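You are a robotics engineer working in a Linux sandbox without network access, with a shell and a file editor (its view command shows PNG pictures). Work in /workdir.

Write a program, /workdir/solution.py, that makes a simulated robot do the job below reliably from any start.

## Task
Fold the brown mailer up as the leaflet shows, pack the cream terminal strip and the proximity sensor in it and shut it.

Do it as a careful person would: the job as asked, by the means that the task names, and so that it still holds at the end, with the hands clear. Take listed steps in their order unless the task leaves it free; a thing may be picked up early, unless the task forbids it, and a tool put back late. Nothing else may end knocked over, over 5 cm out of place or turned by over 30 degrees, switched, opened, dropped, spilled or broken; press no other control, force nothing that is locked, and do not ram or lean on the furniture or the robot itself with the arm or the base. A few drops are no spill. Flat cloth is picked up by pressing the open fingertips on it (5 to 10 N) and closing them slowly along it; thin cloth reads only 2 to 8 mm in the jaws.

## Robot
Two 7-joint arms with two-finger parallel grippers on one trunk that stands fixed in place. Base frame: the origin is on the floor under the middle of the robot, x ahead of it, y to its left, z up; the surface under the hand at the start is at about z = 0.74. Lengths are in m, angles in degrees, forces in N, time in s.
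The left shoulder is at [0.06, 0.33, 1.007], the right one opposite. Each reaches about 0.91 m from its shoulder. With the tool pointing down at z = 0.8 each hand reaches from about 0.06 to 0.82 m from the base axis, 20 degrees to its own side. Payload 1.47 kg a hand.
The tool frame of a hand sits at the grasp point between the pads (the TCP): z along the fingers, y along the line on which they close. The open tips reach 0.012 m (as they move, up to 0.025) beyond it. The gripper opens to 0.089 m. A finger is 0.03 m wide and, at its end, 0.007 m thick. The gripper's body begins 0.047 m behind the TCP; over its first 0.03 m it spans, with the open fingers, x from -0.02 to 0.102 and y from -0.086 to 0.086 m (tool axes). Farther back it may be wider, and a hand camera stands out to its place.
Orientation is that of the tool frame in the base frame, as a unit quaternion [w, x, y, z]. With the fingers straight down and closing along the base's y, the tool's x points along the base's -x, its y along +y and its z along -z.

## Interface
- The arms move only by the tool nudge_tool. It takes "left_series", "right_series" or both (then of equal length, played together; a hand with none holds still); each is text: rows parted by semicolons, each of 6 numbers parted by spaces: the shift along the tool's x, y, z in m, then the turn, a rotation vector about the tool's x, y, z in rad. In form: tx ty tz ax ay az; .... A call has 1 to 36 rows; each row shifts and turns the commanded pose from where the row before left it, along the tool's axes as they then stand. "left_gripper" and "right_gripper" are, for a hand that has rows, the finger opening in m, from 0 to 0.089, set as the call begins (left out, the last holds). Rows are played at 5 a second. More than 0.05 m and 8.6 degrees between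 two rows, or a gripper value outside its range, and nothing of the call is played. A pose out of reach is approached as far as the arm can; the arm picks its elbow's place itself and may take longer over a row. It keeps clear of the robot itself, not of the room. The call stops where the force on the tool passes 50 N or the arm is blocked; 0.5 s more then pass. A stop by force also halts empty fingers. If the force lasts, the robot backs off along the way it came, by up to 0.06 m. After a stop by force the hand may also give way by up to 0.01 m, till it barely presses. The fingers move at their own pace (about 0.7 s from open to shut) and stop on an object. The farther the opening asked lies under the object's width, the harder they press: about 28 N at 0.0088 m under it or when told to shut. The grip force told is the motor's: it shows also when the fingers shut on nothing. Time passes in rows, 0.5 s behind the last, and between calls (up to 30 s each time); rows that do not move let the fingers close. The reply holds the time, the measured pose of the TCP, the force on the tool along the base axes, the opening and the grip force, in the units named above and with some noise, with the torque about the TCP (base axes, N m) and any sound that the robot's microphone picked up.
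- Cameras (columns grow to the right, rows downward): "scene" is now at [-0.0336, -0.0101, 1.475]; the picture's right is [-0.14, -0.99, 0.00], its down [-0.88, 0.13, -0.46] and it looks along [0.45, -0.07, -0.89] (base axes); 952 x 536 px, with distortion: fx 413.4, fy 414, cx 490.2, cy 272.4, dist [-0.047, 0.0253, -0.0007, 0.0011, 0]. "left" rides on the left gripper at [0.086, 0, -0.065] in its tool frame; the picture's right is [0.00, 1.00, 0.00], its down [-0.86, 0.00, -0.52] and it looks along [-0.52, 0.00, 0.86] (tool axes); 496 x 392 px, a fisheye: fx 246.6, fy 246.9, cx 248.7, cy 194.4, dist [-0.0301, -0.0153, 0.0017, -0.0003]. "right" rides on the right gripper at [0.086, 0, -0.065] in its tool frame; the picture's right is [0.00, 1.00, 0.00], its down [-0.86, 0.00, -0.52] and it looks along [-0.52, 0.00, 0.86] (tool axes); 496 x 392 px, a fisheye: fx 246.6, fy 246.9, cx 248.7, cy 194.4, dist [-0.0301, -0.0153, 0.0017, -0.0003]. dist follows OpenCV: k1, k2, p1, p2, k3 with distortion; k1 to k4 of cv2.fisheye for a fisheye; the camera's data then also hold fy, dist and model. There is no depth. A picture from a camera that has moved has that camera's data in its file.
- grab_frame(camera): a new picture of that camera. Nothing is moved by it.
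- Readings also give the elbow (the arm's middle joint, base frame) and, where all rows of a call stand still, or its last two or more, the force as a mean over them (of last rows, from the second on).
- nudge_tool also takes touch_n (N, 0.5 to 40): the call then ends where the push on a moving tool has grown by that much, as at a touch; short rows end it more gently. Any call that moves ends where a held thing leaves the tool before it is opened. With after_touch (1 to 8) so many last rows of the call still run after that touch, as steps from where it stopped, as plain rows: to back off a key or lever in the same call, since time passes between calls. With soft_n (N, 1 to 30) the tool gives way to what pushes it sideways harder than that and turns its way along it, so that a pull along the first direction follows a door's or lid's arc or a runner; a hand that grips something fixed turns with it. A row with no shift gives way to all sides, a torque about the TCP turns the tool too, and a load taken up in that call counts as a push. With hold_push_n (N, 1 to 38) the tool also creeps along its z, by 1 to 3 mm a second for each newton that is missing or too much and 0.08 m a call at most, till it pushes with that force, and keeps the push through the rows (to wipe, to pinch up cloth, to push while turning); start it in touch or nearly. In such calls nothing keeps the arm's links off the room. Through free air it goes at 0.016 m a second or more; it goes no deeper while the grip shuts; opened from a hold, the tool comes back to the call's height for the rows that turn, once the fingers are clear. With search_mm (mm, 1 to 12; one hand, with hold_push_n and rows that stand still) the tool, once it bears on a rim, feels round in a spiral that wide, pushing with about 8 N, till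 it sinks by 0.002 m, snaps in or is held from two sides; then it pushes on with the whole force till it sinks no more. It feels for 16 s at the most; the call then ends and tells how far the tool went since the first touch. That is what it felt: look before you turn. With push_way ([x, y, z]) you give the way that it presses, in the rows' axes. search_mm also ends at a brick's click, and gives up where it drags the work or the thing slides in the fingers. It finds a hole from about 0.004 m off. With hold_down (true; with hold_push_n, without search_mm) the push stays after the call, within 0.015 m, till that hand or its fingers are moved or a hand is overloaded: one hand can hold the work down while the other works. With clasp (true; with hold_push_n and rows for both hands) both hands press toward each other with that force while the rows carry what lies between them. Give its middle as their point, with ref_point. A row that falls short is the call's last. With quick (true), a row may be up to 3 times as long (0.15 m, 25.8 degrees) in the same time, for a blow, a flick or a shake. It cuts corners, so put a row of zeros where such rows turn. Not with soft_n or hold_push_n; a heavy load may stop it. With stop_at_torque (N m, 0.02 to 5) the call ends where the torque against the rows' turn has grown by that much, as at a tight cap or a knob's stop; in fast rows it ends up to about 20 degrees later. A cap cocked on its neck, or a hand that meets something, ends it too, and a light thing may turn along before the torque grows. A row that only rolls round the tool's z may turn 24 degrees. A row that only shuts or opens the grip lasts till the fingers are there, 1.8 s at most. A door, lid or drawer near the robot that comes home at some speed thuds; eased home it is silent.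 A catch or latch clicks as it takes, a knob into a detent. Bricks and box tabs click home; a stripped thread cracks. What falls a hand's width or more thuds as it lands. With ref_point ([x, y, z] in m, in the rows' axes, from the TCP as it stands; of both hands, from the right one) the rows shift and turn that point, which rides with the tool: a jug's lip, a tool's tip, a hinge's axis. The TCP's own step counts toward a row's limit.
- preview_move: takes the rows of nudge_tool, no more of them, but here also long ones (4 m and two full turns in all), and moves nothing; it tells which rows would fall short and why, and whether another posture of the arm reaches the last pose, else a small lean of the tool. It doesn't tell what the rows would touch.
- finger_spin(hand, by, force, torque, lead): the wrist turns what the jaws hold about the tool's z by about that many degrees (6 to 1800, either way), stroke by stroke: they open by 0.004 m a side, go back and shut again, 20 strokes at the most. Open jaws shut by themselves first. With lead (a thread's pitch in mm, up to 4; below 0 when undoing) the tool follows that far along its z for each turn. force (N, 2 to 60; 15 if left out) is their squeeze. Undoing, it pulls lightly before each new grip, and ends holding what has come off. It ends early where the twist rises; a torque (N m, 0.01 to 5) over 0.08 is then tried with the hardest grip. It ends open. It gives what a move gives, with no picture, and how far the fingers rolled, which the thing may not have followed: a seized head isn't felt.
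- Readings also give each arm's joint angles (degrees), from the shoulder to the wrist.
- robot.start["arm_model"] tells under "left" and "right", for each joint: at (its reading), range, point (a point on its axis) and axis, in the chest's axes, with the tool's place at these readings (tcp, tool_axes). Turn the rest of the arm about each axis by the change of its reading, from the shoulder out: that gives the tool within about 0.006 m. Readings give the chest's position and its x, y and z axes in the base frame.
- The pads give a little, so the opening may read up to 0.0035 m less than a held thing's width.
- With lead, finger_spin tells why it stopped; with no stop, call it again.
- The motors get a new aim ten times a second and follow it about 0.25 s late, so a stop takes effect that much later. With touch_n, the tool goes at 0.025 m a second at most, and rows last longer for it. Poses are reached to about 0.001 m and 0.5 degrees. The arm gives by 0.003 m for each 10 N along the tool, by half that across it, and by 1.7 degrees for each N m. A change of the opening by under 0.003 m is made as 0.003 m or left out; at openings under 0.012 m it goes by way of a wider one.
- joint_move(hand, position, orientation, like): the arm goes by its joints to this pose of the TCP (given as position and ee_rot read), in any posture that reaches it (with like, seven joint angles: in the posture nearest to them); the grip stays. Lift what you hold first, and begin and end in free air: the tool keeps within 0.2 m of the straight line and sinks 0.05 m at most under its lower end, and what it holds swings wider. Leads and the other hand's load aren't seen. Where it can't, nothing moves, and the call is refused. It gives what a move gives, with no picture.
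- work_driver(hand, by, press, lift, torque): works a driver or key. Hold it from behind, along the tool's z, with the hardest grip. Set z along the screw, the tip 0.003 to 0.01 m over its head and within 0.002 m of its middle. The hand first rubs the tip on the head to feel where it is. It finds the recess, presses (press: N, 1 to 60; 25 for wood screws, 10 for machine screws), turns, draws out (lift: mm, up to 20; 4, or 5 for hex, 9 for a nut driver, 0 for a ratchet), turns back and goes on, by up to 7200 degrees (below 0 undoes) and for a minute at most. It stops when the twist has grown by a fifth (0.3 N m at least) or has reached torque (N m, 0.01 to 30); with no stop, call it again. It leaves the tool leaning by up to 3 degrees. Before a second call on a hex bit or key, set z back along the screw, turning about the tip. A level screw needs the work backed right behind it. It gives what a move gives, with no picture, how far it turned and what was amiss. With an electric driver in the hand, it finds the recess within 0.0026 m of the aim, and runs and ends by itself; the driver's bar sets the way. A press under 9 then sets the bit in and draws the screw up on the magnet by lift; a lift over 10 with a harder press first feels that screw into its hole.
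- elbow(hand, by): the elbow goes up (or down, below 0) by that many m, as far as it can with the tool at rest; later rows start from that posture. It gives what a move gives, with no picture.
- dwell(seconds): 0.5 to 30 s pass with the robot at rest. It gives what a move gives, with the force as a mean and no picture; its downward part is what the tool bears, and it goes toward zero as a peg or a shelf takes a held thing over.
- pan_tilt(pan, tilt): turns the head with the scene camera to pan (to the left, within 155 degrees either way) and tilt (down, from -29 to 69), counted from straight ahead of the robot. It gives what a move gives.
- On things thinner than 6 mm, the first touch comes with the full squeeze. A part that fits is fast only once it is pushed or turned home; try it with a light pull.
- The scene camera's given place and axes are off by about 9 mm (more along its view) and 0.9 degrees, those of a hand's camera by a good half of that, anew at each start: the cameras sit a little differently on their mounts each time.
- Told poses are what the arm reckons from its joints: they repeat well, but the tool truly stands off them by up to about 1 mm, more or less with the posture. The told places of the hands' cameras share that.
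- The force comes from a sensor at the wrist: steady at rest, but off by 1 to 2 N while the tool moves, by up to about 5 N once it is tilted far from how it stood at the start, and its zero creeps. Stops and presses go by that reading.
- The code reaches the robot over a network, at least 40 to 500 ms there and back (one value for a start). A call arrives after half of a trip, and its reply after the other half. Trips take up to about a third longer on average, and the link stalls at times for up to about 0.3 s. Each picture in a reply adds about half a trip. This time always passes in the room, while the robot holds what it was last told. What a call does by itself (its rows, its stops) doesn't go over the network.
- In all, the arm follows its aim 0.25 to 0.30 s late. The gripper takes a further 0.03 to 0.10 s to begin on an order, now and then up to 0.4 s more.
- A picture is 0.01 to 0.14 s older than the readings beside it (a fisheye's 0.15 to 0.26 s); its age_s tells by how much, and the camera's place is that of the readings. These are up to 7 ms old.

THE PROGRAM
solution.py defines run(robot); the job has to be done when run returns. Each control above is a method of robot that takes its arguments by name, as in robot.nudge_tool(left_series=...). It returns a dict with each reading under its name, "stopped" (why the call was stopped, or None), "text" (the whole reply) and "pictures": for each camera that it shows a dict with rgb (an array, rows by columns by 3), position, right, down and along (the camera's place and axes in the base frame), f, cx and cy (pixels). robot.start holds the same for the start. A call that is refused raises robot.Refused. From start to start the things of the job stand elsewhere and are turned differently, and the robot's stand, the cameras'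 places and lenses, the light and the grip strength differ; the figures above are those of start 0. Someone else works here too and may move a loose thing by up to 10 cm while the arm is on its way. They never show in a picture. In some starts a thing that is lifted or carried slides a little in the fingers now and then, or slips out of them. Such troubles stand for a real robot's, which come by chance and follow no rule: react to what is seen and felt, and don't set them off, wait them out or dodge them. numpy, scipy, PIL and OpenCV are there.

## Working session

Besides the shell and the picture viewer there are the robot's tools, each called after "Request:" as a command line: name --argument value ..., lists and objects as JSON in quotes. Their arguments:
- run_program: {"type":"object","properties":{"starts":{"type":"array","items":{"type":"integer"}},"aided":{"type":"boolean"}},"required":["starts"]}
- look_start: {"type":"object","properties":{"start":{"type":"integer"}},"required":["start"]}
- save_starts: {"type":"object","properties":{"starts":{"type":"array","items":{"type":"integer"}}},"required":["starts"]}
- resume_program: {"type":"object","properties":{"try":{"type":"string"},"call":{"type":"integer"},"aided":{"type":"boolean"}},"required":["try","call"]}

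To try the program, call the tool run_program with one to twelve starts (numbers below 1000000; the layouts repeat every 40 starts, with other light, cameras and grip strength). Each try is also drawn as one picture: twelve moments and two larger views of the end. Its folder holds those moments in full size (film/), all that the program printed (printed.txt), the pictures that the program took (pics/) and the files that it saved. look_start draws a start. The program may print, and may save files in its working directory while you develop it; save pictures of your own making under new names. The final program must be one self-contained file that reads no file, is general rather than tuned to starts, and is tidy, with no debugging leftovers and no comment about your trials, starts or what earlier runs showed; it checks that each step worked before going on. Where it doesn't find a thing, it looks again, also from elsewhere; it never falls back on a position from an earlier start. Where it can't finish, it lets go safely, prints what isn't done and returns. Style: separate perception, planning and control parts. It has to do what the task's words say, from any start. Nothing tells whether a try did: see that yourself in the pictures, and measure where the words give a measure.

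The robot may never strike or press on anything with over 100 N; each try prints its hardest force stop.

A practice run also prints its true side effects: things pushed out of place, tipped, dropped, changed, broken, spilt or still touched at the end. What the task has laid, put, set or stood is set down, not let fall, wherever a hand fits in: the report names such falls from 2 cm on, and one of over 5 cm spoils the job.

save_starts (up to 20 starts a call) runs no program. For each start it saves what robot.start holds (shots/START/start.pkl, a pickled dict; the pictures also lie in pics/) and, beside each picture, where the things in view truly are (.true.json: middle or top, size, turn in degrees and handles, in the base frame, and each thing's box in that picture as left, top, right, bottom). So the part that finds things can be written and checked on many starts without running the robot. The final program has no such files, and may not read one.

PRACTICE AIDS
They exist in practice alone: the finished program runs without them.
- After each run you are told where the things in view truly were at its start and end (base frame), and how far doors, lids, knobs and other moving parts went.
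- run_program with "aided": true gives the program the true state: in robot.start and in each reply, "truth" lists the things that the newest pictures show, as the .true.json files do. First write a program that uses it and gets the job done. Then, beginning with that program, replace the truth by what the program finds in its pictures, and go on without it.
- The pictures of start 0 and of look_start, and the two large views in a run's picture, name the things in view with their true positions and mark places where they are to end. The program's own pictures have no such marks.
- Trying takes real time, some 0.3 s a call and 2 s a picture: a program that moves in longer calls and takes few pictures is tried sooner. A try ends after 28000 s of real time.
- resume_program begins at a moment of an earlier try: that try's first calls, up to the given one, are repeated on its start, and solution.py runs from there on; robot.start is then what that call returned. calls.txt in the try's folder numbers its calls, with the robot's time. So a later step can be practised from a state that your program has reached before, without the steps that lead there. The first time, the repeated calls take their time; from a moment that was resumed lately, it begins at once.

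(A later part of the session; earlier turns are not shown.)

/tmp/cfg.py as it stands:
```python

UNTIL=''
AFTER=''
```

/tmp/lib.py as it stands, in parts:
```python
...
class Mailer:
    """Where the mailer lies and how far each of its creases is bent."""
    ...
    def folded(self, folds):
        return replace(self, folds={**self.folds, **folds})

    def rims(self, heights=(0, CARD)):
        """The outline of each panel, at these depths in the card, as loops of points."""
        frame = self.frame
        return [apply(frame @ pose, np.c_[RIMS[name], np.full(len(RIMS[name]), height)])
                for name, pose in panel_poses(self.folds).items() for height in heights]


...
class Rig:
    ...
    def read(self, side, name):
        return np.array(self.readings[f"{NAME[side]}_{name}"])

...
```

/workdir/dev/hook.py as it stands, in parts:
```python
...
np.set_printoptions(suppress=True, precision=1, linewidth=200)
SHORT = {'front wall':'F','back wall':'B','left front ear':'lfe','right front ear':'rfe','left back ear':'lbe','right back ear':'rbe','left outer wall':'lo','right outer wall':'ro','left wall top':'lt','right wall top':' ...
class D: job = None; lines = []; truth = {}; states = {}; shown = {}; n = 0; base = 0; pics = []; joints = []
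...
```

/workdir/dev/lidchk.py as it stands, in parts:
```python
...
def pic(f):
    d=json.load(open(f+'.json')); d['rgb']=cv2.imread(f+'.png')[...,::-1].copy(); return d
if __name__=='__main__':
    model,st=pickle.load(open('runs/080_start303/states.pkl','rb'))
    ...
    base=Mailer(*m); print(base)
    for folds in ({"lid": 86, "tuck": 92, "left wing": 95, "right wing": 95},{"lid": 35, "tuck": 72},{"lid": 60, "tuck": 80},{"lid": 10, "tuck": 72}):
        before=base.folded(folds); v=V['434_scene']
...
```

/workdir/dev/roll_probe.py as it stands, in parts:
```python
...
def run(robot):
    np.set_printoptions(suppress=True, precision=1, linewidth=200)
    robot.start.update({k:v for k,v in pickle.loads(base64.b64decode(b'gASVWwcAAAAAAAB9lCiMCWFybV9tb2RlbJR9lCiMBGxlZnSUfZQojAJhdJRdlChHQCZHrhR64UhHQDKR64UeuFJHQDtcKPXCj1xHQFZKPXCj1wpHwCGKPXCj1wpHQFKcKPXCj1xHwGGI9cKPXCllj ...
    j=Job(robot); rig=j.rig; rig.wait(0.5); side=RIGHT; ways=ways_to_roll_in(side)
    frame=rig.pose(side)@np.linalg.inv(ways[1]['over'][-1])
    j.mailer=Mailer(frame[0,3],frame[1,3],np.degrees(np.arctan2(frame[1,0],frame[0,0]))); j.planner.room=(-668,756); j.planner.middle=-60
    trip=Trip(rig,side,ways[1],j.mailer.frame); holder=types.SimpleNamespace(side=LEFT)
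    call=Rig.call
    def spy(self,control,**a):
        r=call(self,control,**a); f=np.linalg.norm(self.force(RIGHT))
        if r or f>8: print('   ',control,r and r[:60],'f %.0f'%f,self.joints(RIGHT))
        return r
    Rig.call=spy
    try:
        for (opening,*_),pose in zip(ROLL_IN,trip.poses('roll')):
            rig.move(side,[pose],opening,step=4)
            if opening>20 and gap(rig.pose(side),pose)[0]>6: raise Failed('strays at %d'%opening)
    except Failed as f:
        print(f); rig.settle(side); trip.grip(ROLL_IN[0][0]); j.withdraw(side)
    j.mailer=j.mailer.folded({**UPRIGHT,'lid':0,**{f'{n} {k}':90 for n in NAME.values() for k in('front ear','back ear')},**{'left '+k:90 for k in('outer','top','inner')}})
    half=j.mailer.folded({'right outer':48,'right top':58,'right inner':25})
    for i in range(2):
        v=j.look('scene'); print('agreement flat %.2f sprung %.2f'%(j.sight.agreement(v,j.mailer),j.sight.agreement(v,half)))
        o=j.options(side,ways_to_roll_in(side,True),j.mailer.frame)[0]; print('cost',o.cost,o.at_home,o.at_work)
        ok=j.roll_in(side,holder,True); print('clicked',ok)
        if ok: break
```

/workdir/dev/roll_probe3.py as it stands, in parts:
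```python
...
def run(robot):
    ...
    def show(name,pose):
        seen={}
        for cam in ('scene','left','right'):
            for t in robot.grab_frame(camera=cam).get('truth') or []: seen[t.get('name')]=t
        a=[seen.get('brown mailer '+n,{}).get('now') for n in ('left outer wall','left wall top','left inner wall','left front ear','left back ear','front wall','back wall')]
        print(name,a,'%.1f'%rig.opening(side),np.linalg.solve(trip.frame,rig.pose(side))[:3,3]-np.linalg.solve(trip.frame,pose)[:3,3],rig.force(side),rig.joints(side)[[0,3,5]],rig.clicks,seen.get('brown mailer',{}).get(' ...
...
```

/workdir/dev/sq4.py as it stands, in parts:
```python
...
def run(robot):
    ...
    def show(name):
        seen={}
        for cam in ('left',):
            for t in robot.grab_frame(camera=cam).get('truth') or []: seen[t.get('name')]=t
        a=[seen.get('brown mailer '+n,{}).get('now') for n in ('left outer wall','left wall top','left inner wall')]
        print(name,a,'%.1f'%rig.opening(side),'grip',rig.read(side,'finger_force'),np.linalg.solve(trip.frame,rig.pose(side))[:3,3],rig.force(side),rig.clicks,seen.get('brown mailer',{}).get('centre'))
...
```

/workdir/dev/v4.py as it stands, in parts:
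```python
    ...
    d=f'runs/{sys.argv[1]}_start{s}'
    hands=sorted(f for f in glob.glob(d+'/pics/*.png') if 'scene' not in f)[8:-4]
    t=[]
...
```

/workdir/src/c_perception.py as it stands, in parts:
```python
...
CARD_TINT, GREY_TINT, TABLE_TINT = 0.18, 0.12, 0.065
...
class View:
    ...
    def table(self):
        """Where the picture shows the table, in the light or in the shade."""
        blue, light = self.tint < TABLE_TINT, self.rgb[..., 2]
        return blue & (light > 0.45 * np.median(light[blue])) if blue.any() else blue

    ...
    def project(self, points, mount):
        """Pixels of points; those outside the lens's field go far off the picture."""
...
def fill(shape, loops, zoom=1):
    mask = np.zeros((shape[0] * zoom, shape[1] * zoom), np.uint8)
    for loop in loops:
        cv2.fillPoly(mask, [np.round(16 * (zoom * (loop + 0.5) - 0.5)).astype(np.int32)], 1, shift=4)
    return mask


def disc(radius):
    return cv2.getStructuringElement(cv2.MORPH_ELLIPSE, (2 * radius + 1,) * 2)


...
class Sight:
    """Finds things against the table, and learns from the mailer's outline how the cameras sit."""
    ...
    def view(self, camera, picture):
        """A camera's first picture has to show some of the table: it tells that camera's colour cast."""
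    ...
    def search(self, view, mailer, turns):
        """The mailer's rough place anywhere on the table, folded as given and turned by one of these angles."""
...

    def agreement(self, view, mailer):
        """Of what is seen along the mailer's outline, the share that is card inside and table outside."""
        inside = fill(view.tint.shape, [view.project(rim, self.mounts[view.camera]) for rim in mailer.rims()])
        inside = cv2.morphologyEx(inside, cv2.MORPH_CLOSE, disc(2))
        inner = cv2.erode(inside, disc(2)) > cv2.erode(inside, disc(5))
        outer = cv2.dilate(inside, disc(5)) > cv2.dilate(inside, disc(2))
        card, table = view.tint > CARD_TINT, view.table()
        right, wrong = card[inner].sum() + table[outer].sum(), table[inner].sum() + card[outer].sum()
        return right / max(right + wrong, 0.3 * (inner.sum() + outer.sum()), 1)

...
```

View /tmp/v.png

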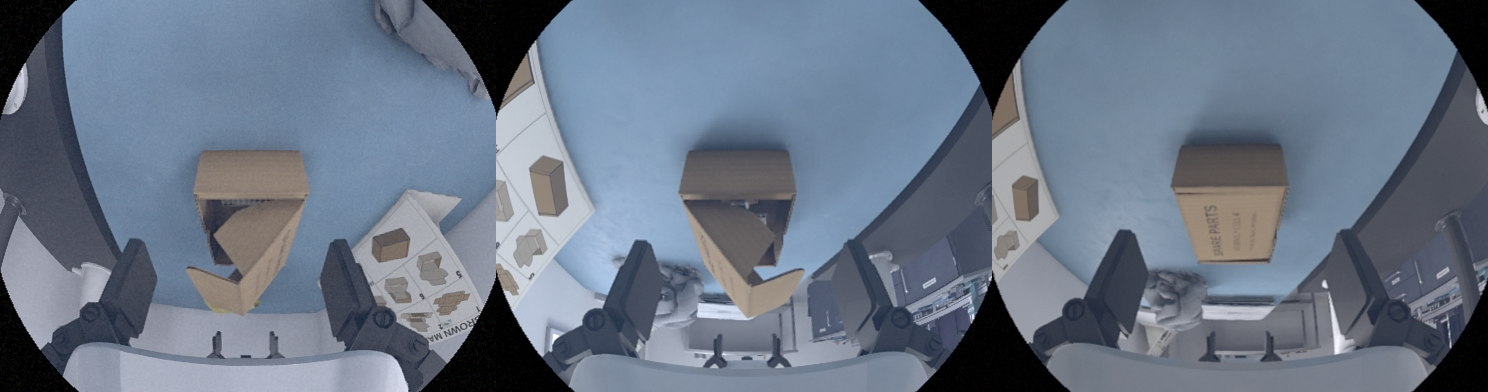

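```bash
cd /workdir; ls dev | tr '\n' ' '; echo; grep -l "dry.py\|from dry\|import dry" dev/*.py; python3 - <<'E'
import re
def sub(f,a,b):
    s=open(f).read(); assert s.count(a)==1,(f,a,s.count(a)); open(f,'w').write(s.replace(a,b))
sub('src/c_perception.py','''    def agreement(self, view, mailer):
        """Of what is seen along the mailer's outline, the share that is card inside and table outside."""
        inside = fill(view.tint.shape, [view.project(rim, self.mounts[view.camera]) for rim in mailer.rims()])
        inside = cv2.morphologyEx(inside, cv2.MORPH_CLOSE, disc(2))
''','''    def silhouette(self, view, mailer):
        inside = fill(view.tint.shape, [view.project(rim, self.mounts[view.camera]) for rim in mailer.rims()])
        return cv2.morphologyEx(inside, cv2.MORPH_CLOSE, disc(2))

    def cover(self, view, mailer):
        """How much of the card in a picture the mailer accounts for; table within its outline counts against it."""
        inside = self.silhouette(view, mailer) > 0
        return int((view.tint > CARD_TINT)[inside].sum()) - 3 * int(view.table()[inside].sum())

    def agreement(self, view, mailer):
        """Of what is seen along the mailer's outline, the share that is card inside and table outside."""
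        inside = self.silhouette(view, mailer)
''')
E
cat > dev/lidall.py <<'E'
import sys,os
sys.argv=sys.argv[:1]+sys.argv[1:]
exec(open('/workdir/dev/lidchk.py').read().split("if __name__")[0])
from multiprocessing import Pool
SHAPES=[{"lid": 86, "tuck": 92, "left wing": 95, "right wing": 95}]+[{"lid": l, "tuck": 72, "left wing": 103, "right wing": 103} for l in (60,35,10)]
BOX={'front': 90, 'back': 90, 'right back ear': 90, 'right front ear': 90, 'left back ear': 90, 'left front ear': 90, 'right outer': 90, 'right top': 85, 'right inner': 94, 'left outer': 90, 'left top': 85, 'left inner': 94}
def one(d):
    cv2.setNumThreads(1)
    fs=sorted(f[:-4] for f in glob.glob(d+'/pics/*.png'))[3:]
    s=Sight(); V=lambda f: s.view(f.split('_')[-1],pic(f))
    v=V(fs[0]); m=s.fit([v],s.search(v,Mailer(450,0,0),range(-75,76,3)),30)
    m=s.fit([V(f) for f in fs[1:9]],m,30,calibrate=True,reaches=(24,12,6,3,2))
    views=[V(f) for f in fs[-6:-3]]
    if [w.camera for w in views]!=['scene','left','right']: return d+' -'
    fit=lambda g: s.fit(views[:1],s.search(views[0],g,range(-9,10,3)),creases=('lid',))
    m=Mailer(450,0,7,{**BOX,**SHAPES[0]}); m=max((fit(replace(m,y=y)) for y in (-100,0,100)),key=lambda g:s.agreement(views[0],g))
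    G=[s.fit(views,m.folded(f),creases=('lid',)) for f in SHAPES]
    C=[sum(s.cover(w,g) for w in views) for g in G]; b=int(np.argmax(C))
    return '%s best %d lid %.1f | '%(d[5:],b,G[b].folds['lid'])+' '.join('%.0f:%d'%(g.folds['lid'],c-C[0]) for g,c in zip(G,C))
if __name__=='__main__':
    ds=sorted(sum((glob.glob(f'runs/{r}_start*') for r in sys.argv[1:]),[]))
    with Pool(4) as p:
        for r in p.imap(one,ds): print(r,flush=True)
E
nproc; OMP_NUM_THREADS=1 python3 dev/lidall.py 078 075 064
```

```text
b.sh c cam.py drop.py dry.py e.py ed.py final_v1.py final_v2.py final_v3.py final_v4.py geo.py hook.py k1.py k2.py lib0.py lib1.py lib2.py lidchk.py mk.sh p1.py p2.py p296.py p3.py p4.py p5.py p6.py pack_probe.py probe_head.py roll_probe.py roll_probe2.py roll_probe3.py s1.py s2.py s3.py s4.py s5.py sq1.py sq2.py sq3.py sq4.py sq_head.py survey.py sweep.py t1.py t2.py t3.py t4.py v1.py v2.py v3.py v4.py 
dev/k1.py
dev/k2.py
dev/sweep.py
2
064_start205 best 0 lid 88.6 | 89:0 91:-1066 38:-13945 22:-12646
064_start214 best 0 lid 89.5 | 89:0 91:-938 42:-14481 17:-17316
064_start216 best 0 lid 88.2 | 88:0 80:-1329 43:-9242 26:-14102
064_start218 best 0 lid 90.4 | 90:0 90:-954 40:-11972 21:-15830
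064_start219 best 0 lid 88.3 | 88:0 90:-957 50:-15201 21:-14233
064_start220 best 0 lid 90.5 | 91:0 89:-1039 49:-15432 25:-12065
064_start222 best 0 lid 88.2 | 88:0 90:-676 42:-14057 23:-11829
064_start223 best 0 lid 90.2 | 90:0 90:-1301 39:-12520 28:-12411
064_start225 best 0 lid 87.6 | 88:0 88:-1278 49:-14392 18:-14908
064_start226 best 0 lid 86.4 | 86:0 88:-794 42:-10372 25:-10572
064_start228 best 0 lid 90.2 | 90:0 89:-616 40:-14540 23:-11649
064_start230 best 0 lid 88.6 | 89:0 89:-1125 39:-16149 26:-13530
075_start241 best 0 lid 90.0 | 90:0 88:-985 38:-13725 15:-14900
075_start242 best 0 lid 87.9 | 88:0 89:-1061 47:-14271 37:-11728
075_start244 best 0 lid 88.1 | 88:0 88:-380 43:-9119 20:-16204
075_start247 best 0 lid 88.1 | 88:0 88:-2079 39:-14821 25:-13705
075_start248 best 0 lid 88.1 | 88:0 90:-1353 43:-15783 12:-20839
075_start249 best 0 lid 89.9 | 90:0 90:-901 38:-15688 18:-14354
075_start250 best 0 lid 88.0 | 88:0 89:-925 41:-12461 22:-12927
075_start252 best 0 lid 90.1 | 90:0 89:-1335 44:-14992 15:-20525
075_start253 best 0 lid 88.4 | 88:0 89:-1001 50:-14951 25:-12208
075_start255 best 0 lid 89.0 | 89:0 90:-1145 38:-11297 30:-10423
075_start257 best 0 lid 89.6 | 90:0 89:-1018 41:-15096 25:-12493
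075_start261 best 0 lid 88.3 | 88:0 91:-1511 41:-16039 19:-16521
078_start264 best 0 lid 90.5 | 90:0 88:-972 45:-15429 17:-16153
078_start267 best 0 lid 90.4 | 90:0 90:-807 40:-14442 23:-12041
078_start269 best 0 lid 87.8 | 88:0 88:-509 42:-9951 25:-13604
078_start275 best 0 lid 88.2 | 88:0 90:-728 38:-12868 38:-12578
078_start276 best 0 lid 90.1 | 90:0 87:-947 39:-14064 22:-11630
078_start278 best 0 lid 90.8 | 91:0 89:-806 40:-15492 17:-15684
078_start285 best 0 lid 90.0 | 90:0 89:-779 43:-15496 25:-11331
078_start286 best 0 lid 88.0 | 88:0 90:-833 39:-14588 21:-14025
078_start291 best 0 lid 88.1 | 88:0 90:-861 41:-14387 27:-10929
runs/078_start296 -
078_start300 best 0 lid 88.2 | 88:0 89:-1177 37:-14588 25:-11969
078_start303 best 1 lid 37.7 | 87:0 38:4193 38:4174 27:-272
```

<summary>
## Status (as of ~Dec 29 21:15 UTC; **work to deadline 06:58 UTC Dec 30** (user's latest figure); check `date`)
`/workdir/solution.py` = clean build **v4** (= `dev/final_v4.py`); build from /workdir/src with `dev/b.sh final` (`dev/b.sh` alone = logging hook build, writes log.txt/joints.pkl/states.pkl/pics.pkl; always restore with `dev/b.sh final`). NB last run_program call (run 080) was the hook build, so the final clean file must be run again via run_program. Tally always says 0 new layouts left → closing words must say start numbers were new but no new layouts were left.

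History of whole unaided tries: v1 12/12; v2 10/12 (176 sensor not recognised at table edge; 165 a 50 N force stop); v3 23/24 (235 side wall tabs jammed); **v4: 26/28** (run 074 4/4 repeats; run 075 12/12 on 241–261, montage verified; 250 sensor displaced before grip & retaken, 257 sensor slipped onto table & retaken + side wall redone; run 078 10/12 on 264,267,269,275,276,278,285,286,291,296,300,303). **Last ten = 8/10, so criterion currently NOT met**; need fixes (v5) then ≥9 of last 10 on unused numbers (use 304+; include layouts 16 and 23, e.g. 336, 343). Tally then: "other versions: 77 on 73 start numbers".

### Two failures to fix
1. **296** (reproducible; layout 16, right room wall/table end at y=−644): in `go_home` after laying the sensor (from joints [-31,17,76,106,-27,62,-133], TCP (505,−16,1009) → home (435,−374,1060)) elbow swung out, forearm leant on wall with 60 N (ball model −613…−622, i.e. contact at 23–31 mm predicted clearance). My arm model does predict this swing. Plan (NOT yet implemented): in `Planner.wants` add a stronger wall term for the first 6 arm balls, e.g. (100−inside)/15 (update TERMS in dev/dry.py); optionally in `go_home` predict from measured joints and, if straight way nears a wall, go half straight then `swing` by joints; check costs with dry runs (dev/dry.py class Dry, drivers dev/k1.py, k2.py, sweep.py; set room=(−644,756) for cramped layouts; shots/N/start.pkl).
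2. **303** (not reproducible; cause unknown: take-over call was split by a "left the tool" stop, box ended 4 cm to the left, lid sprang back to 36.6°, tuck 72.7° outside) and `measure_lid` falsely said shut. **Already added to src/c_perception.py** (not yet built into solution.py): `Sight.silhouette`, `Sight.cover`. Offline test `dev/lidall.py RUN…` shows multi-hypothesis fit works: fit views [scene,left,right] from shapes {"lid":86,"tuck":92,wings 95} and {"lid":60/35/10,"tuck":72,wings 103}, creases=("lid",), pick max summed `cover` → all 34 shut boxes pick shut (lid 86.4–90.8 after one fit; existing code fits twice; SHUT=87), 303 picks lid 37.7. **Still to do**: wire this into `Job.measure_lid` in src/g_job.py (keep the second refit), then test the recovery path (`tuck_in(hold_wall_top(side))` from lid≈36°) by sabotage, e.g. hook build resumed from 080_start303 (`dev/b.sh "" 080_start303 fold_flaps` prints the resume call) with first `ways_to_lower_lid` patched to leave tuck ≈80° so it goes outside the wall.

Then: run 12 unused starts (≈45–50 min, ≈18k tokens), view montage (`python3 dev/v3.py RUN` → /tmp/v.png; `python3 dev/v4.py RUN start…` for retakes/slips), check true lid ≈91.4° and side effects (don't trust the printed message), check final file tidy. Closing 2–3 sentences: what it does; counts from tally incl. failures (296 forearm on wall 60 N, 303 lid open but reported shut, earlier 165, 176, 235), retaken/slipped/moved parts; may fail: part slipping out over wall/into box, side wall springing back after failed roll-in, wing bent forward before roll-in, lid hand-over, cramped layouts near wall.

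```bash
cd /workdir; ls; ls src dev; wc -l src/* solution.py; cat dev/b.sh
```

```text
__pycache__
dev
pics
runs
shots
solution.py
src
start0
v
dev:
b.sh
c
cam.py
drop.py
dry.py
e.py
ed.py
final_v1.py
final_v2.py
final_v3.py
final_v4.py
geo.py
hook.py
k1.py
k2.py
lib0.py
lib1.py
lib2.py
lidall.py
lidchk.py
mk.sh
p1.py
p2.py
p296.py
p3.py
p4.py
p5.py
p6.py
pack_probe.py
probe_head.py
roll_probe.py
roll_probe2.py
roll_probe3.py
s1.py
s2.py
s3.py
s4.py
s5.py
sq1.py
sq2.py
sq3.py
sq4.py
sq_head.py
survey.py
sweep.py
t1.py
t2.py
t3.py
t4.py
v1.py
v2.py
v3.py
v4.py

src:
a_geometry.py
b_mailer.py
c_perception.py
d_ways.py
e_postures.py
f_control.py
g_job.py
   108 src/a_geometry.py
   104 src/b_mailer.py
   337 src/c_perception.py
   363 src/d_ways.py
   210 src/e_postures.py
   132 src/f_control.py
   654 src/g_job.py
  1900 solution.py
  3808 total
#!/bin/bash
# b.sh final | b.sh [until] [run after]
cd /workdir
if [ "$1" = final ]; then cat src/[a-z]_*.py > solution.py; else
python3 - "$@" <<'PY' > /tmp/cfg.py
import sys,pickle,base64
a=sys.argv[1:]+['']*3
print('\nUNTIL=%r\nAFTER=%r'%(a[0],a[2]))
if a[2]:
    model,st=pickle.load(open('runs/%s/states.pkl'%a[1],'rb'))
    print('STATE=%r'%base64.b64encode(pickle.dumps((model,st[a[2]])))); print('resume at call',st[a[2]][0],file=sys.stderr)
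PY
cat src/[a-z]_*.py /tmp/cfg.py dev/hook.py > solution.py; fi
python3 -m py_compile solution.py
```

```bash
cd /workdir; cat src/a_geometry.py src/b_mailer.py
```

```text
"""Folds a die-cut mailer, packs two parts in it and shuts it, with two arms.

Lengths are in mm and angles in degrees; a pose is a 4 x 4 matrix. The mailer's frame lies on the
table under the middle of its floor, x toward the lid, y to the left. A side is +1 (left) or -1 (right).
"""
from contextlib import suppress
from dataclasses import dataclass, field, replace
from itertools import product

import cv2
import numpy as np
from scipy.optimize import least_squares
from scipy.spatial.transform import Rotation

LEFT, RIGHT = 1, -1
NAME = {LEFT: "left", RIGHT: "right"}
TABLE_Z = 740.0


class Failed(Exception):
    """A step did not work and cannot be put right."""


# ======================================================================================
# Geometry
# ======================================================================================

def cos_sin(angle):
    return np.cos(np.radians(angle)), np.sin(np.radians(angle))


def turn(axis, angle):
    x, y, z = axis
    cross = np.array([[0, -z, y], [z, 0, -x], [-y, x, 0]], float)
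    c, s = cos_sin(angle)
    return np.eye(3) + s * cross + (1 - c) * cross @ cross


def rx(angle):
    return turn((1, 0, 0), angle)


def ry(angle):
    return turn((0, 1, 0), angle)


def rz(angle):
    return turn((0, 0, 1), angle)


def rotvec(rotation):
    return Rotation.from_matrix(rotation).as_rotvec()


def pose_of(position=(0, 0, 0), rotation=np.eye(3)):
    pose = np.eye(4)
    pose[:3, :3], pose[:3, 3] = rotation, position
    return pose


def about(point, rotation):
    """The motion that turns space about a point."""
    return pose_of(point - rotation @ point, rotation)


def shifted(pose, shift):
    return pose_of(shift) @ pose


def apply(pose, points):
    return np.asarray(points, float) @ pose[:3, :3].T + pose[:3, 3]


def within(points, frame, half_x, half_y):
    """Which points lie, seen from above, in a rectangle round a frame's origin."""
    return (abs((points[..., :2] - frame[:2, 3]) @ frame[:2, :2]) < (half_x, half_y)).all(axis=-1)


def gap(a, b):
    """Distance and angle between two poses."""
    return np.linalg.norm(b[:3, 3] - a[:3, 3]), np.degrees(np.linalg.norm(rotvec(a[:3, :3].T @ b[:3, :3])))


def blend(a, b, share):
    rotation = Rotation.from_rotvec(share * rotvec(a[:3, :3].T @ b[:3, :3])).as_matrix()
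    return pose_of(a[:3, 3] + share * (b[:3, 3] - a[:3, 3]), a[:3, :3] @ rotation)


def densify(start, poses, step, angle_step):
    """The way from start through the poses, in steps no longer than those given."""
    way = []
    for pose in poses:
        distance, angle = gap(start, pose)
        count = max(1, int(np.ceil(max(distance / step, angle / angle_step) - 1e-6)))
        way += [blend(start, pose, (i + 1) / count) for i in range(count)]
        start = pose
    return way


def span(first, last, step):
    """Even steps from just after first up to last."""
    return np.linspace(first, last, max(1, int(np.ceil(abs(last - first) / step))) + 1)[1:]


def resample(polygon, step):
    corners = np.asarray(polygon, float)
    return np.vstack([a + np.outer(span(0, 1, step / np.linalg.norm(b - a)), b - a)
                      for a, b in zip(corners, np.roll(corners, -1, axis=0))])


# ======================================================================================
# The mailer
# ======================================================================================

CARD = 3.0
HALF_DEPTH, HALF_WIDTH = 56.5, 93.3
BACK_HEIGHT, SIDE_HEIGHT = 62.8, 67.0
EAR_Y, WING_Y = 90.0, 82.0
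FRONT_EDGE, TUCK_CREASE, TUCK_EDGE = 117.4, 229.0, 284.7


def cutting_plan():
    """Each panel of the flat blank: its parent, a point and the axis of its crease, its outline."""
    def mirrored(half):
        return half + [(x, -y) for x, y in reversed(half)]

    lid_x = HALF_DEPTH + BACK_HEIGHT
    front = [(-HALF_DEPTH, EAR_Y), (-FRONT_EDGE, EAR_Y), (-FRONT_EDGE, 10), (-FRONT_EDGE + 7, 7), (-FRONT_EDGE + 10, 1)]
    tuck = [(TUCK_CREASE, 76.7), (262, 76.7), (273, 73.5), (281, 65), (TUCK_EDGE, 53)]
    ear = [(59.5, EAR_Y), (59.5, 141), (100.5, 141), (113.8, 117.3), (116.2, EAR_Y)]
    wing = [(122, WING_Y), (124, 90), (128, 99), (135.5, 109), (148, 120.5), (168, 134.7), (202.5, 134.7), (220.5, WING_Y)]
    inner = [(52.5, 163.2), (49.3, 222.7), (39, 222.7), (37, 226), (21, 226), (19, 222.7)]
    plan = {
        "floor": (None, None, None, mirrored([(-HALF_DEPTH, HALF_WIDTH), (HALF_DEPTH, HALF_WIDTH)])),
        "front": ("floor", (-HALF_DEPTH, 0), (0, 1), mirrored(front)),
        "back": ("floor", (HALF_DEPTH, 0), (0, -1), mirrored([(HALF_DEPTH, EAR_Y), (lid_x, EAR_Y)])),
        "lid": ("back", (lid_x, 0), (0, -1), mirrored([(lid_x, WING_Y), (TUCK_CREASE, WING_Y)])),
        "tuck": ("lid", (TUCK_CREASE, 0), (0, -1), mirrored(tuck)),
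    }
    for side, name in NAME.items():
        for part, parent, outline in (
                ("front ear", "front", [(-x, y) for x, y in ear]),
                ("back ear", "back", ear),
                ("wing", "lid", wing),
                ("outer", "floor", [(-56.3, HALF_WIDTH), (-56.3, 156.3), (56.3, 156.3), (56.3, HALF_WIDTH)]),
                ("top", name + " outer", [(-53, 156.3), (-53, 163.2), (53, 163.2), (53, 156.3)]),
                ("inner", name + " top", inner + [(-x, y) for x, y in reversed(inner)])):
            crease = (0, side * outline[0][1])
            plan[f"{name} {part}"] = (parent, crease, (side, 0), [(x, side * y) for x, y in outline])
    return plan


PANELS = cutting_plan()
RIMS = {name: resample(panel[3], 5.0) for name, panel in PANELS.items()}


def panel_poses(folds):
    """Where each panel of the flat blank gets to, in the mailer's frame, with the creases so bent."""
    poses = {"floor": np.eye(4)}
    for name, (parent, point, axis, _) in PANELS.items():
        if parent:
            poses[name] = poses[parent] @ about(np.array([*point, CARD / 2]), turn((*axis, 0), folds.get(name, 0)))
    return poses


@dataclass(frozen=True)
class Mailer:
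    """Where the mailer lies and how far each of its creases is bent."""
    x: float
    y: float
    yaw: float
    folds: dict = field(default_factory=dict)

    @property
    def frame(self):
        return pose_of((self.x, self.y, TABLE_Z), rz(self.yaw))

    def folded(self, folds):
        return replace(self, folds={**self.folds, **folds})

    def rims(self, heights=(0, CARD)):
        """The outline of each panel, at these depths in the card, as loops of points."""
        frame = self.frame
        return [apply(frame @ pose, np.c_[RIMS[name], np.full(len(RIMS[name]), height)])
                for name, pose in panel_poses(self.folds).items() for height in heights]


# ======================================================================================
# The parts
# ======================================================================================

@dataclass(frozen=True)
class Part:
    """A part to be packed: its size, where along it to grip, its side of the mailer, and how it looks.

    The looks are stretches along the part, each with its two ends, its width and its tint.
    """
    name: str
    length: float
    width: float
    height: float
    grip_at: float
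    side: int
    looks: tuple

    def corners(self, foot):
        return apply(foot, [(x * self.length / 2, y * self.width / 2, 0) for x in (-1, 1) for y in (-1, 1)])


PARTS = (Part("terminal strip", 88, 30, 16, 0, LEFT, ((-44, 44, 32, 0.11),)),
         Part("proximity sensor", 71, 28, 24, -6, RIGHT,
              ((-35, -28, 18, 0.4), (-28, 19, 20, 0.1), (19, 26, 15, 0.3), (26, 36, 12, 0.09))))
```

```bash
cd /workdir; cat src/c_perception.py
```

```text
# ======================================================================================
# Perception
# ======================================================================================

CARD_TINT, GREY_TINT, TABLE_TINT = 0.18, 0.12, 0.065
MOUNT_ERROR = {"scene": (6.0, 0.6), "left": (3.5, 0.35), "right": (3.5, 0.35)}


class View:
    """One picture with the camera that took it. Its tint is zero for the blue table and grows toward brown."""

    def __init__(self, camera, picture):
        self.camera = camera
        self.lens = {key: picture[key] for key in ("f", "fy", "cx", "cy", "dist", "model")}
        self.told = pose_of(1000 * np.asarray(picture["position"]),
                            np.column_stack([picture["right"], picture["down"], picture["along"]]))
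        self.rgb = cv2.GaussianBlur(np.asarray(picture["rgb"], np.float32), (0, 0), 0.7)
        self.warmth = self.rgb[..., 0] - self.rgb[..., 2]
        self.tint = self.warmth / (self.rgb.sum(axis=2) + 12)

    def table(self):
        """Where the picture shows the table, in the light or in the shade."""
        blue, light = self.tint < TABLE_TINT, self.rgb[..., 2]
        return blue & (light > 0.45 * np.median(light[blue])) if blue.any() else blue

    def place(self, mount):
        """The camera's pose once the error of its mount (shift, turn) is put right."""
        return self.told @ pose_of(mount[:3], Rotation.from_rotvec(np.radians(mount[3:6])).as_matrix())

    def project(self, points, mount):
        """Pixels of points; those outside the lens's field go far off the picture."""
        pose, k = self.place(mount), self.lens["dist"]
        x, y, z = np.moveaxis((points - pose[:3, 3]) @ pose[:3, :3], -1, 0)
        radius = np.hypot(x, y) + 1e-9
        angle = np.arctan2(radius, z)
        if self.lens["model"] == "fisheye":
            a2 = np.minimum(angle, 1.4) ** 2
            scale = angle * (1 + a2 * (k[0] + a2 * (k[1] + a2 * (k[2] + a2 * k[3])))) / radius
            u, v = x * scale, y * scale
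        else:
            a, b = np.array([x, y]) * np.tan(np.minimum(angle, 1.1)) / radius
            r2 = a * a + b * b
            scale = 1 + r2 * (k[0] + r2 * (k[1] + r2 * k[4]))
            u = a * scale + 2 * k[2] * a * b + k[3] * (r2 + 2 * a * a)
            v = b * scale + k[2] * (r2 + 2 * b * b) + 2 * k[3] * a * b
        return np.stack([u * self.lens["f"] + self.lens["cx"], v * self.lens["fy"] + self.lens["cy"]], axis=-1)


def sample(image, pixels):
    """An image's values at a two-dimensional array of pixels, zero off the image."""
    return cv2.remap(image, pixels.astype(np.float32), None, cv2.INTER_LINEAR)


@dataclass(frozen=True)
class Plan:
    """A level grid over the table, to see pictures from above."""
    x: float
    y: float
    rows: int
    columns: int
    cell: float

    @classmethod
    def around(cls, point, reach, cell):
        count = 2 * int(reach / cell) + 1
        return cls(point[0] - count // 2 * cell, point[1] - count // 2 * cell, count, count, cell)

    def points(self, height):
        rows, columns = np.mgrid[:self.rows, :self.columns]
        return np.dstack([*self.place(rows, columns), np.full(rows.shape, TABLE_Z + height)])

    def place(self, row, column):
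        return self.x + row * self.cell, self.y + column * self.cell

    def pixels(self, points):
        return ((np.asarray(points)[..., :2] - (self.x, self.y)) / self.cell)[..., ::-1]


WORKSPACE = Plan(0, -760, 270, 380, 4.0)
WITHIN_REACH = Plan(130, -720, 280, 576, 2.5)


def fill(shape, loops, zoom=1):
    mask = np.zeros((shape[0] * zoom, shape[1] * zoom), np.uint8)
    for loop in loops:
        cv2.fillPoly(mask, [np.round(16 * (zoom * (loop + 0.5) - 0.5)).astype(np.int32)], 1, shift=4)
    return mask


def disc(radius):
    return cv2.getStructuringElement(cv2.MORPH_ELLIPSE, (2 * radius + 1,) * 2)


def greyness(tint):
    return np.exp(-((tint - GREY_TINT) / 0.05) ** 2)


def detail(image):
    """An image without its smooth shading."""
    return image - cv2.GaussianBlur(image, (0, 0), 7)


def newly_grey(tints, earlier):
    """Where something grey has come to lie on the bare table, or on something of a warm colour."""
    return cv2.dilate(((greyness(tints) > 0.6) & (greyness(earlier) < 0.1)).astype(np.uint8), disc(2))


def match_part(image, plan, part, least, seen=np.asarray, ground=0.0):
    """The pose in which a part, on a ground of that tint, best fits an image on a plan; None if the score is too low.

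    The image holds tints, or what the function seen makes of them. The best possible score is 1.
    """
    half = int(round((part.length / 2 + 14) / plan.cell))
    x, y = np.mgrid[-half:half + 1, -half:half + 1] * plan.cell
    image = image.astype(np.float32)

    def match(yaw):
        c, s = cos_sin(yaw)
        along, across = c * x + s * y, abs(c * y - s * x)
        tints = np.full(x.shape, ground, np.float32)
        for first, last, width, tint in part.looks:
            tints[(first <= along) & (along < last) & (across < width / 2)] = tint
        template = cv2.GaussianBlur(seen(tints), (0, 0), 1.5 / plan.cell)
        near = ((abs(along) < part.length / 2 + 12) & (across < part.width / 2 + 12)).astype(np.float32)
        template = (template - template[near > 0].mean()) * near
        sums, squares, products = (cv2.filter2D(values, -1, kernel)[half:-half, half:-half]
                                   for values, kernel in ((image, near), (image ** 2, near), (image, template)))
        _, score, _, (column, row) = cv2.minMaxLoc(2 * products / (squares - sums ** 2 / near.sum() + (template ** 2).sum()))
        return score, yaw, plan.place(row + half, column + half)

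    rough = max(match(yaw) for yaw in range(0, 360, 10))[1]
    score, yaw, place = max(match(yaw) for yaw in rough + np.arange(-7.5, 8, 1.5))
    return pose_of((*place, TABLE_Z), rz(yaw)) if score > least else None


@dataclass(frozen=True)
class Table:
    """The table's near edge (at the foot of its front face), its two ends, and points on the low and the tall things on it."""
    edge: float
    ends: tuple
    low: np.ndarray
    tall: np.ndarray


class Sight:
    """Finds things against the table, and learns from the mailer's outline how the cameras sit."""

    def __init__(self):
        self.mounts = {camera: np.zeros(7) for camera in MOUNT_ERROR}
        self.casts = {}

    def view(self, camera, picture):
        """A camera's first picture has to show some of the table: it tells that camera's colour cast."""
        view = View(camera, picture)
        if camera not in self.casts:
            light = view.rgb.sum(axis=2)
            self.casts[camera] = np.percentile(cv2.blur(view.tint, (5, 5))[light > 0.6 * np.median(light)], 3)
        view.tint -= self.casts[camera]
        return view

    def from_above(self, view, image, plan=WORKSPACE, height=CARD):
        return sample(image, view.project(plan.points(height), self.mounts[view.camera]))

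    def shadow(self, view, mailer, plan):
        """The part of the table that the mailer hides from a camera."""
        eye = view.place(self.mounts[view.camera])[:3, 3]
        loops = [eye + (rim - eye) * (eye[2] - TABLE_Z) / np.maximum(eye[2] - rim[:, 2:], 20) for rim in mailer.rims((0,))]
        return fill((plan.rows, plan.columns), [plan.pixels(loop) for loop in loops])

    def search(self, view, mailer, turns):
        """The mailer's rough place anywhere on the table, folded as given and turned by one of these angles."""
        half, cell = 110, WORKSPACE.cell
        evidence = self.from_above(view, (view.tint > CARD_TINT).astype(np.float32) - view.table())
        evidence = cv2.copyMakeBorder(evidence, half, half, half, half, cv2.BORDER_CONSTANT)
        patch = Plan.around((mailer.x, mailer.y), half * cell, cell)
        found = []
        for yaw in mailer.yaw + np.asarray(turns):
            inside = self.shadow(view, replace(mailer, yaw=yaw), patch)
            template = (2.0 * inside - cv2.dilate(inside, disc(5))).astype(np.float32)
            _, score, _, (column, row) = cv2.minMaxLoc(cv2.matchTemplate(evidence, template, cv2.TM_CCORR))
            found.append((score / abs(template).sum(), *WORKSPACE.place(row, column), yaw))
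        return Mailer(*max(found)[1:], mailer.folds)

    def silhouette(self, view, mailer):
        inside = fill(view.tint.shape, [view.project(rim, self.mounts[view.camera]) for rim in mailer.rims()])
        return cv2.morphologyEx(inside, cv2.MORPH_CLOSE, disc(2))

    def cover(self, view, mailer):
        """How much of the card in a picture the mailer accounts for; table within its outline counts against it."""
        inside = self.silhouette(view, mailer) > 0
        return int((view.tint > CARD_TINT)[inside].sum()) - 3 * int(view.table()[inside].sum())

    def agreement(self, view, mailer):
        """Of what is seen along the mailer's outline, the share that is card inside and table outside."""
        inside = self.silhouette(view, mailer)
        inner = cv2.erode(inside, disc(2)) > cv2.erode(inside, disc(5))
        outer = cv2.dilate(inside, disc(5)) > cv2.dilate(inside, disc(2))
        card, table = view.tint > CARD_TINT, view.table()
        right, wrong = card[inner].sum() + table[outer].sum(), table[inner].sum() + card[outer].sum()
        return right / max(right + wrong, 0.3 * (inner.sum() + outer.sum()), 1)

    def bare_table(self, view):
        """Two masks over the workspace: where the bare table is seen, and the table's whole top."""
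        light = self.from_above(view, view.rgb[..., 2], height=0)
        bare = (self.from_above(view, view.tint, height=0) < TABLE_TINT) & (light > 0)
        lit = (bare & (light > 0.7 * np.median(light[bare]))).astype(np.uint8)
        _, labels, stats, _ = cv2.connectedComponentsWithStats(cv2.morphologyEx(lit, cv2.MORPH_OPEN, disc(6)))
        areas = stats[1:, cv2.CC_STAT_AREA]
        if not len(areas):
            raise Failed("the table is not in sight")
        large = np.isin(labels, 1 + np.flatnonzero(areas > areas.max() / 8))
        return bare, fill(bare.shape, [cv2.convexHull(cv2.findNonZero(large.astype(np.uint8)))[:, 0]])

    def survey_table(self, view, mailer):
        bare, top = self.bare_table(view)
        things = (cv2.erode(top, disc(3)) > bare) & ~cv2.dilate(self.shadow(view, mailer, WORKSPACE), disc(3)).astype(bool)
        things = cv2.morphologyEx(things.astype(np.uint8), cv2.MORPH_OPEN, np.ones((2, 2)))
        _, labels, stats, _ = cv2.connectedComponentsWithStats(things)
        tall = stats[labels, cv2.CC_STAT_AREA] * WORKSPACE.cell ** 2 > 5000
        x, y = WORKSPACE.place(*np.nonzero(top))
        return Table(x[abs(y - mailer.y) < 150].min(), (y.min(), y.max()),
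                     *(np.column_stack(WORKSPACE.place(*np.nonzero(things & kind))) for kind in (~tall, tall)))

    def tints_past(self, view, mailer, balls):
        """The tints of the table within reach, left blank where the mailer or a ball (x, y, z, radius) is in the way."""
        eye = view.place(self.mounts[view.camera])[:3, 3]
        rays = WITHIN_REACH.points(10) - eye
        rays /= np.linalg.norm(rays, axis=2, keepdims=True)
        middles = balls[:, :3] - eye
        hidden = ((middles ** 2).sum(axis=1) - (rays @ middles.T) ** 2 < (balls[:, 3] + 45) ** 2).any(axis=2)
        hidden |= cv2.dilate(self.shadow(view, mailer, WITHIN_REACH), disc(2)) > 0
        return np.where(hidden, np.nan, self.from_above(view, cv2.blur(view.tint, (3, 3)), WITHIN_REACH, 10))

    def part_on_table(self, view, part, mailer, plan, likely=None):
        """The pose of a part's foot on the table, or None.

        On the bare table its tints tell it. Close to other things its grey has to do, but only where it is likely.
        """
        tint = self.from_above(view, np.minimum(view.tint, 0.45), plan, part.height / 2)
        tint[cv2.dilate(self.shadow(view, mailer, plan), disc(int(6 / plan.cell))) > 0] = 0
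        foot = match_part(tint, plan, part, 0.78)
        if foot is None and likely is not None:
            return match_part(greyness(tint) * likely, plan, part, 0.5, greyness)
        return foot

    def parts_in_mailer(self, view, parts, mailer):
        """The poses, in the mailer's frame, of those of the parts that are seen in it from above.

        Card in the shade is as grey as they are, so the tints are first put right for the light.
        """
        plan = Plan.around((mailer.x, mailer.y), 150, 1.0)
        points, found = plan.points(0), {}
        free = within(points, mailer.frame, HALF_DEPTH + 1, WING_Y)
        tints = cv2.GaussianBlur(np.minimum(view.tint, 0.45) - 0.15 * np.log(view.rgb.sum(axis=2) + 12), (0, 0), 0.7)
        for part in parts:
            image = detail(self.from_above(view, tints, plan, CARD + 0.7 * part.height)) * free
            foot = match_part(image, plan, part, 0.5, detail, 0.21)
            if foot is not None:
                free &= ~within(points, foot, part.length / 2 + 5, part.width / 2 + 5)
                found[part] = shifted(np.linalg.solve(mailer.frame, foot), (0, 0, CARD))
        return found

    def overhang(self, view, grip):
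        """How far a held part reaches from the pose grip toward the camera, or None if the table is not behind it."""
        reach, across = np.mgrid[70:5:-0.5, -3:4]
        points = apply(grip, np.dstack([-reach, across, np.full(reach.shape, 2)]))
        tint = sample(view.tint, view.project(points, self.mounts[view.camera]))
        first = np.argmax(tint.mean(axis=1) > TABLE_TINT)
        return reach[first, 0] if first > 4 else None

    def match_outline(self, view, mailer, reach):
        """Pairs points of the mailer's outline with the nearest step from card to table in a picture.

        Gives the points' numbers, the pixels found and the outward normals there.
        """
        loops = [view.project(rim, self.mounts[view.camera]) for rim in mailer.rims()]
        zoom = 3
        mask = cv2.morphologyEx(fill(view.tint.shape, loops, zoom), cv2.MORPH_CLOSE, disc(2 * zoom)).astype(np.float32)
        pixels = np.vstack(loops)
        along = np.vstack([np.roll(loop, -1, axis=0) - np.roll(loop, 1, axis=0) for loop in loops])
        normals = along[:, ::-1] * (1, -1) / (np.linalg.norm(along, axis=1, keepdims=True) + 1e-9)

        def beside(offsets):
            return pixels[:, None] + normals[:, None] * np.asarray(offsets)[:, None]

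        covered = sample(mask, zoom * (beside([-4, -2, -0.6, 0.6, 2, 4]) + 0.5) - 0.5) > 0.5
        outward = covered[:, 1:3].all(axis=1) & ~covered[:, 3:].any(axis=1)
        inward = covered[:, 3:5].all(axis=1) & ~covered[:, :3].any(axis=1)
        in_picture = ((pixels > 4) & (pixels < np.array(view.tint.shape[::-1]) - 5)).all(axis=1)
        normals[inward] *= -1
        numbers = np.flatnonzero((outward | inward) & in_picture)
        pixels, normals = pixels[numbers], normals[numbers]
        if not len(numbers):
            return numbers, pixels, normals

        offsets = np.arange(-reach - 3, reach + 3.1, 0.5)
        tint, warmth = sample(view.tint, beside(offsets)), sample(view.warmth, beside(offsets))
        before, after = slice(0, -11), slice(11, None)
        middle = (warmth[:, before] + warmth[:, after]) / 2
        first, second = warmth[:, 5:-6] - middle, warmth[:, 6:-5] - middle
        steps = (tint[:, before] > CARD_TINT) & (tint[:, after] < TABLE_TINT) & (first >= 0) & (second < 0)
        places = offsets[5:-6] + 0.5 * first / np.maximum(first - second, 1e-6)
        nearest = np.where(steps, abs(places), np.inf).argmin(axis=1)
        rows = np.arange(len(numbers))
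        found = steps[rows, nearest]
        hits = pixels + normals * places[rows, nearest][:, None]
        return numbers[found], hits[found], normals[found]

    def fit(self, views, mailer, slack=10.0, creases=(), calibrate=False, reaches=(16, 8, 4, 2)):
        """Fits the mailer's place, the named creases and, if asked, the cameras' mounts to pictures."""
        cameras = sorted({view.camera for view in views}) if calibrate else []
        bends = [mailer.folds.get(name, 0) for name in creases]
        prior = np.r_[mailer.x, mailer.y, mailer.yaw, bends, np.zeros(7 * len(cameras))]
        spread = np.concatenate([[slack, slack, slack / 2], np.full(len(creases), 10.0)]
                                + [np.r_[np.repeat(MOUNT_ERROR[camera], 3), 0.5] for camera in cameras])

        def unpack(values):
            mounts = dict(zip(cameras, values[3 + len(creases):].reshape(-1, 7)))
            return Mailer(*values[:3], {**mailer.folds, **dict(zip(creases, values[3:]))}), {**self.mounts, **mounts}

        def misses(values, matches):
            guess, mounts = unpack(values)
            points = np.vstack(guess.rims())
            return [((view.project(points[numbers], mounts[view.camera]) - hits) * normals).sum(axis=1) + mounts[view.camera][6]
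                    for view, (numbers, hits, normals) in zip(views, matches)]

        values = prior.copy()
        for reach in reaches:
            matches = [self.match_outline(view, unpack(values)[0], reach) for view in views]
            for _ in range(3):
                weights = 0.5 / np.sqrt(1 + (np.concatenate(misses(values, matches)) / (reach / 4)) ** 2)
                values = least_squares(lambda v: np.r_[weights * np.concatenate(misses(v, matches)), (v - prior) / spread],
                                       values, method="lm", x_scale=spread, max_nfev=2 * len(values) + 4).x
            self.mounts = unpack(values)[1]
        return unpack(values)[0]
```

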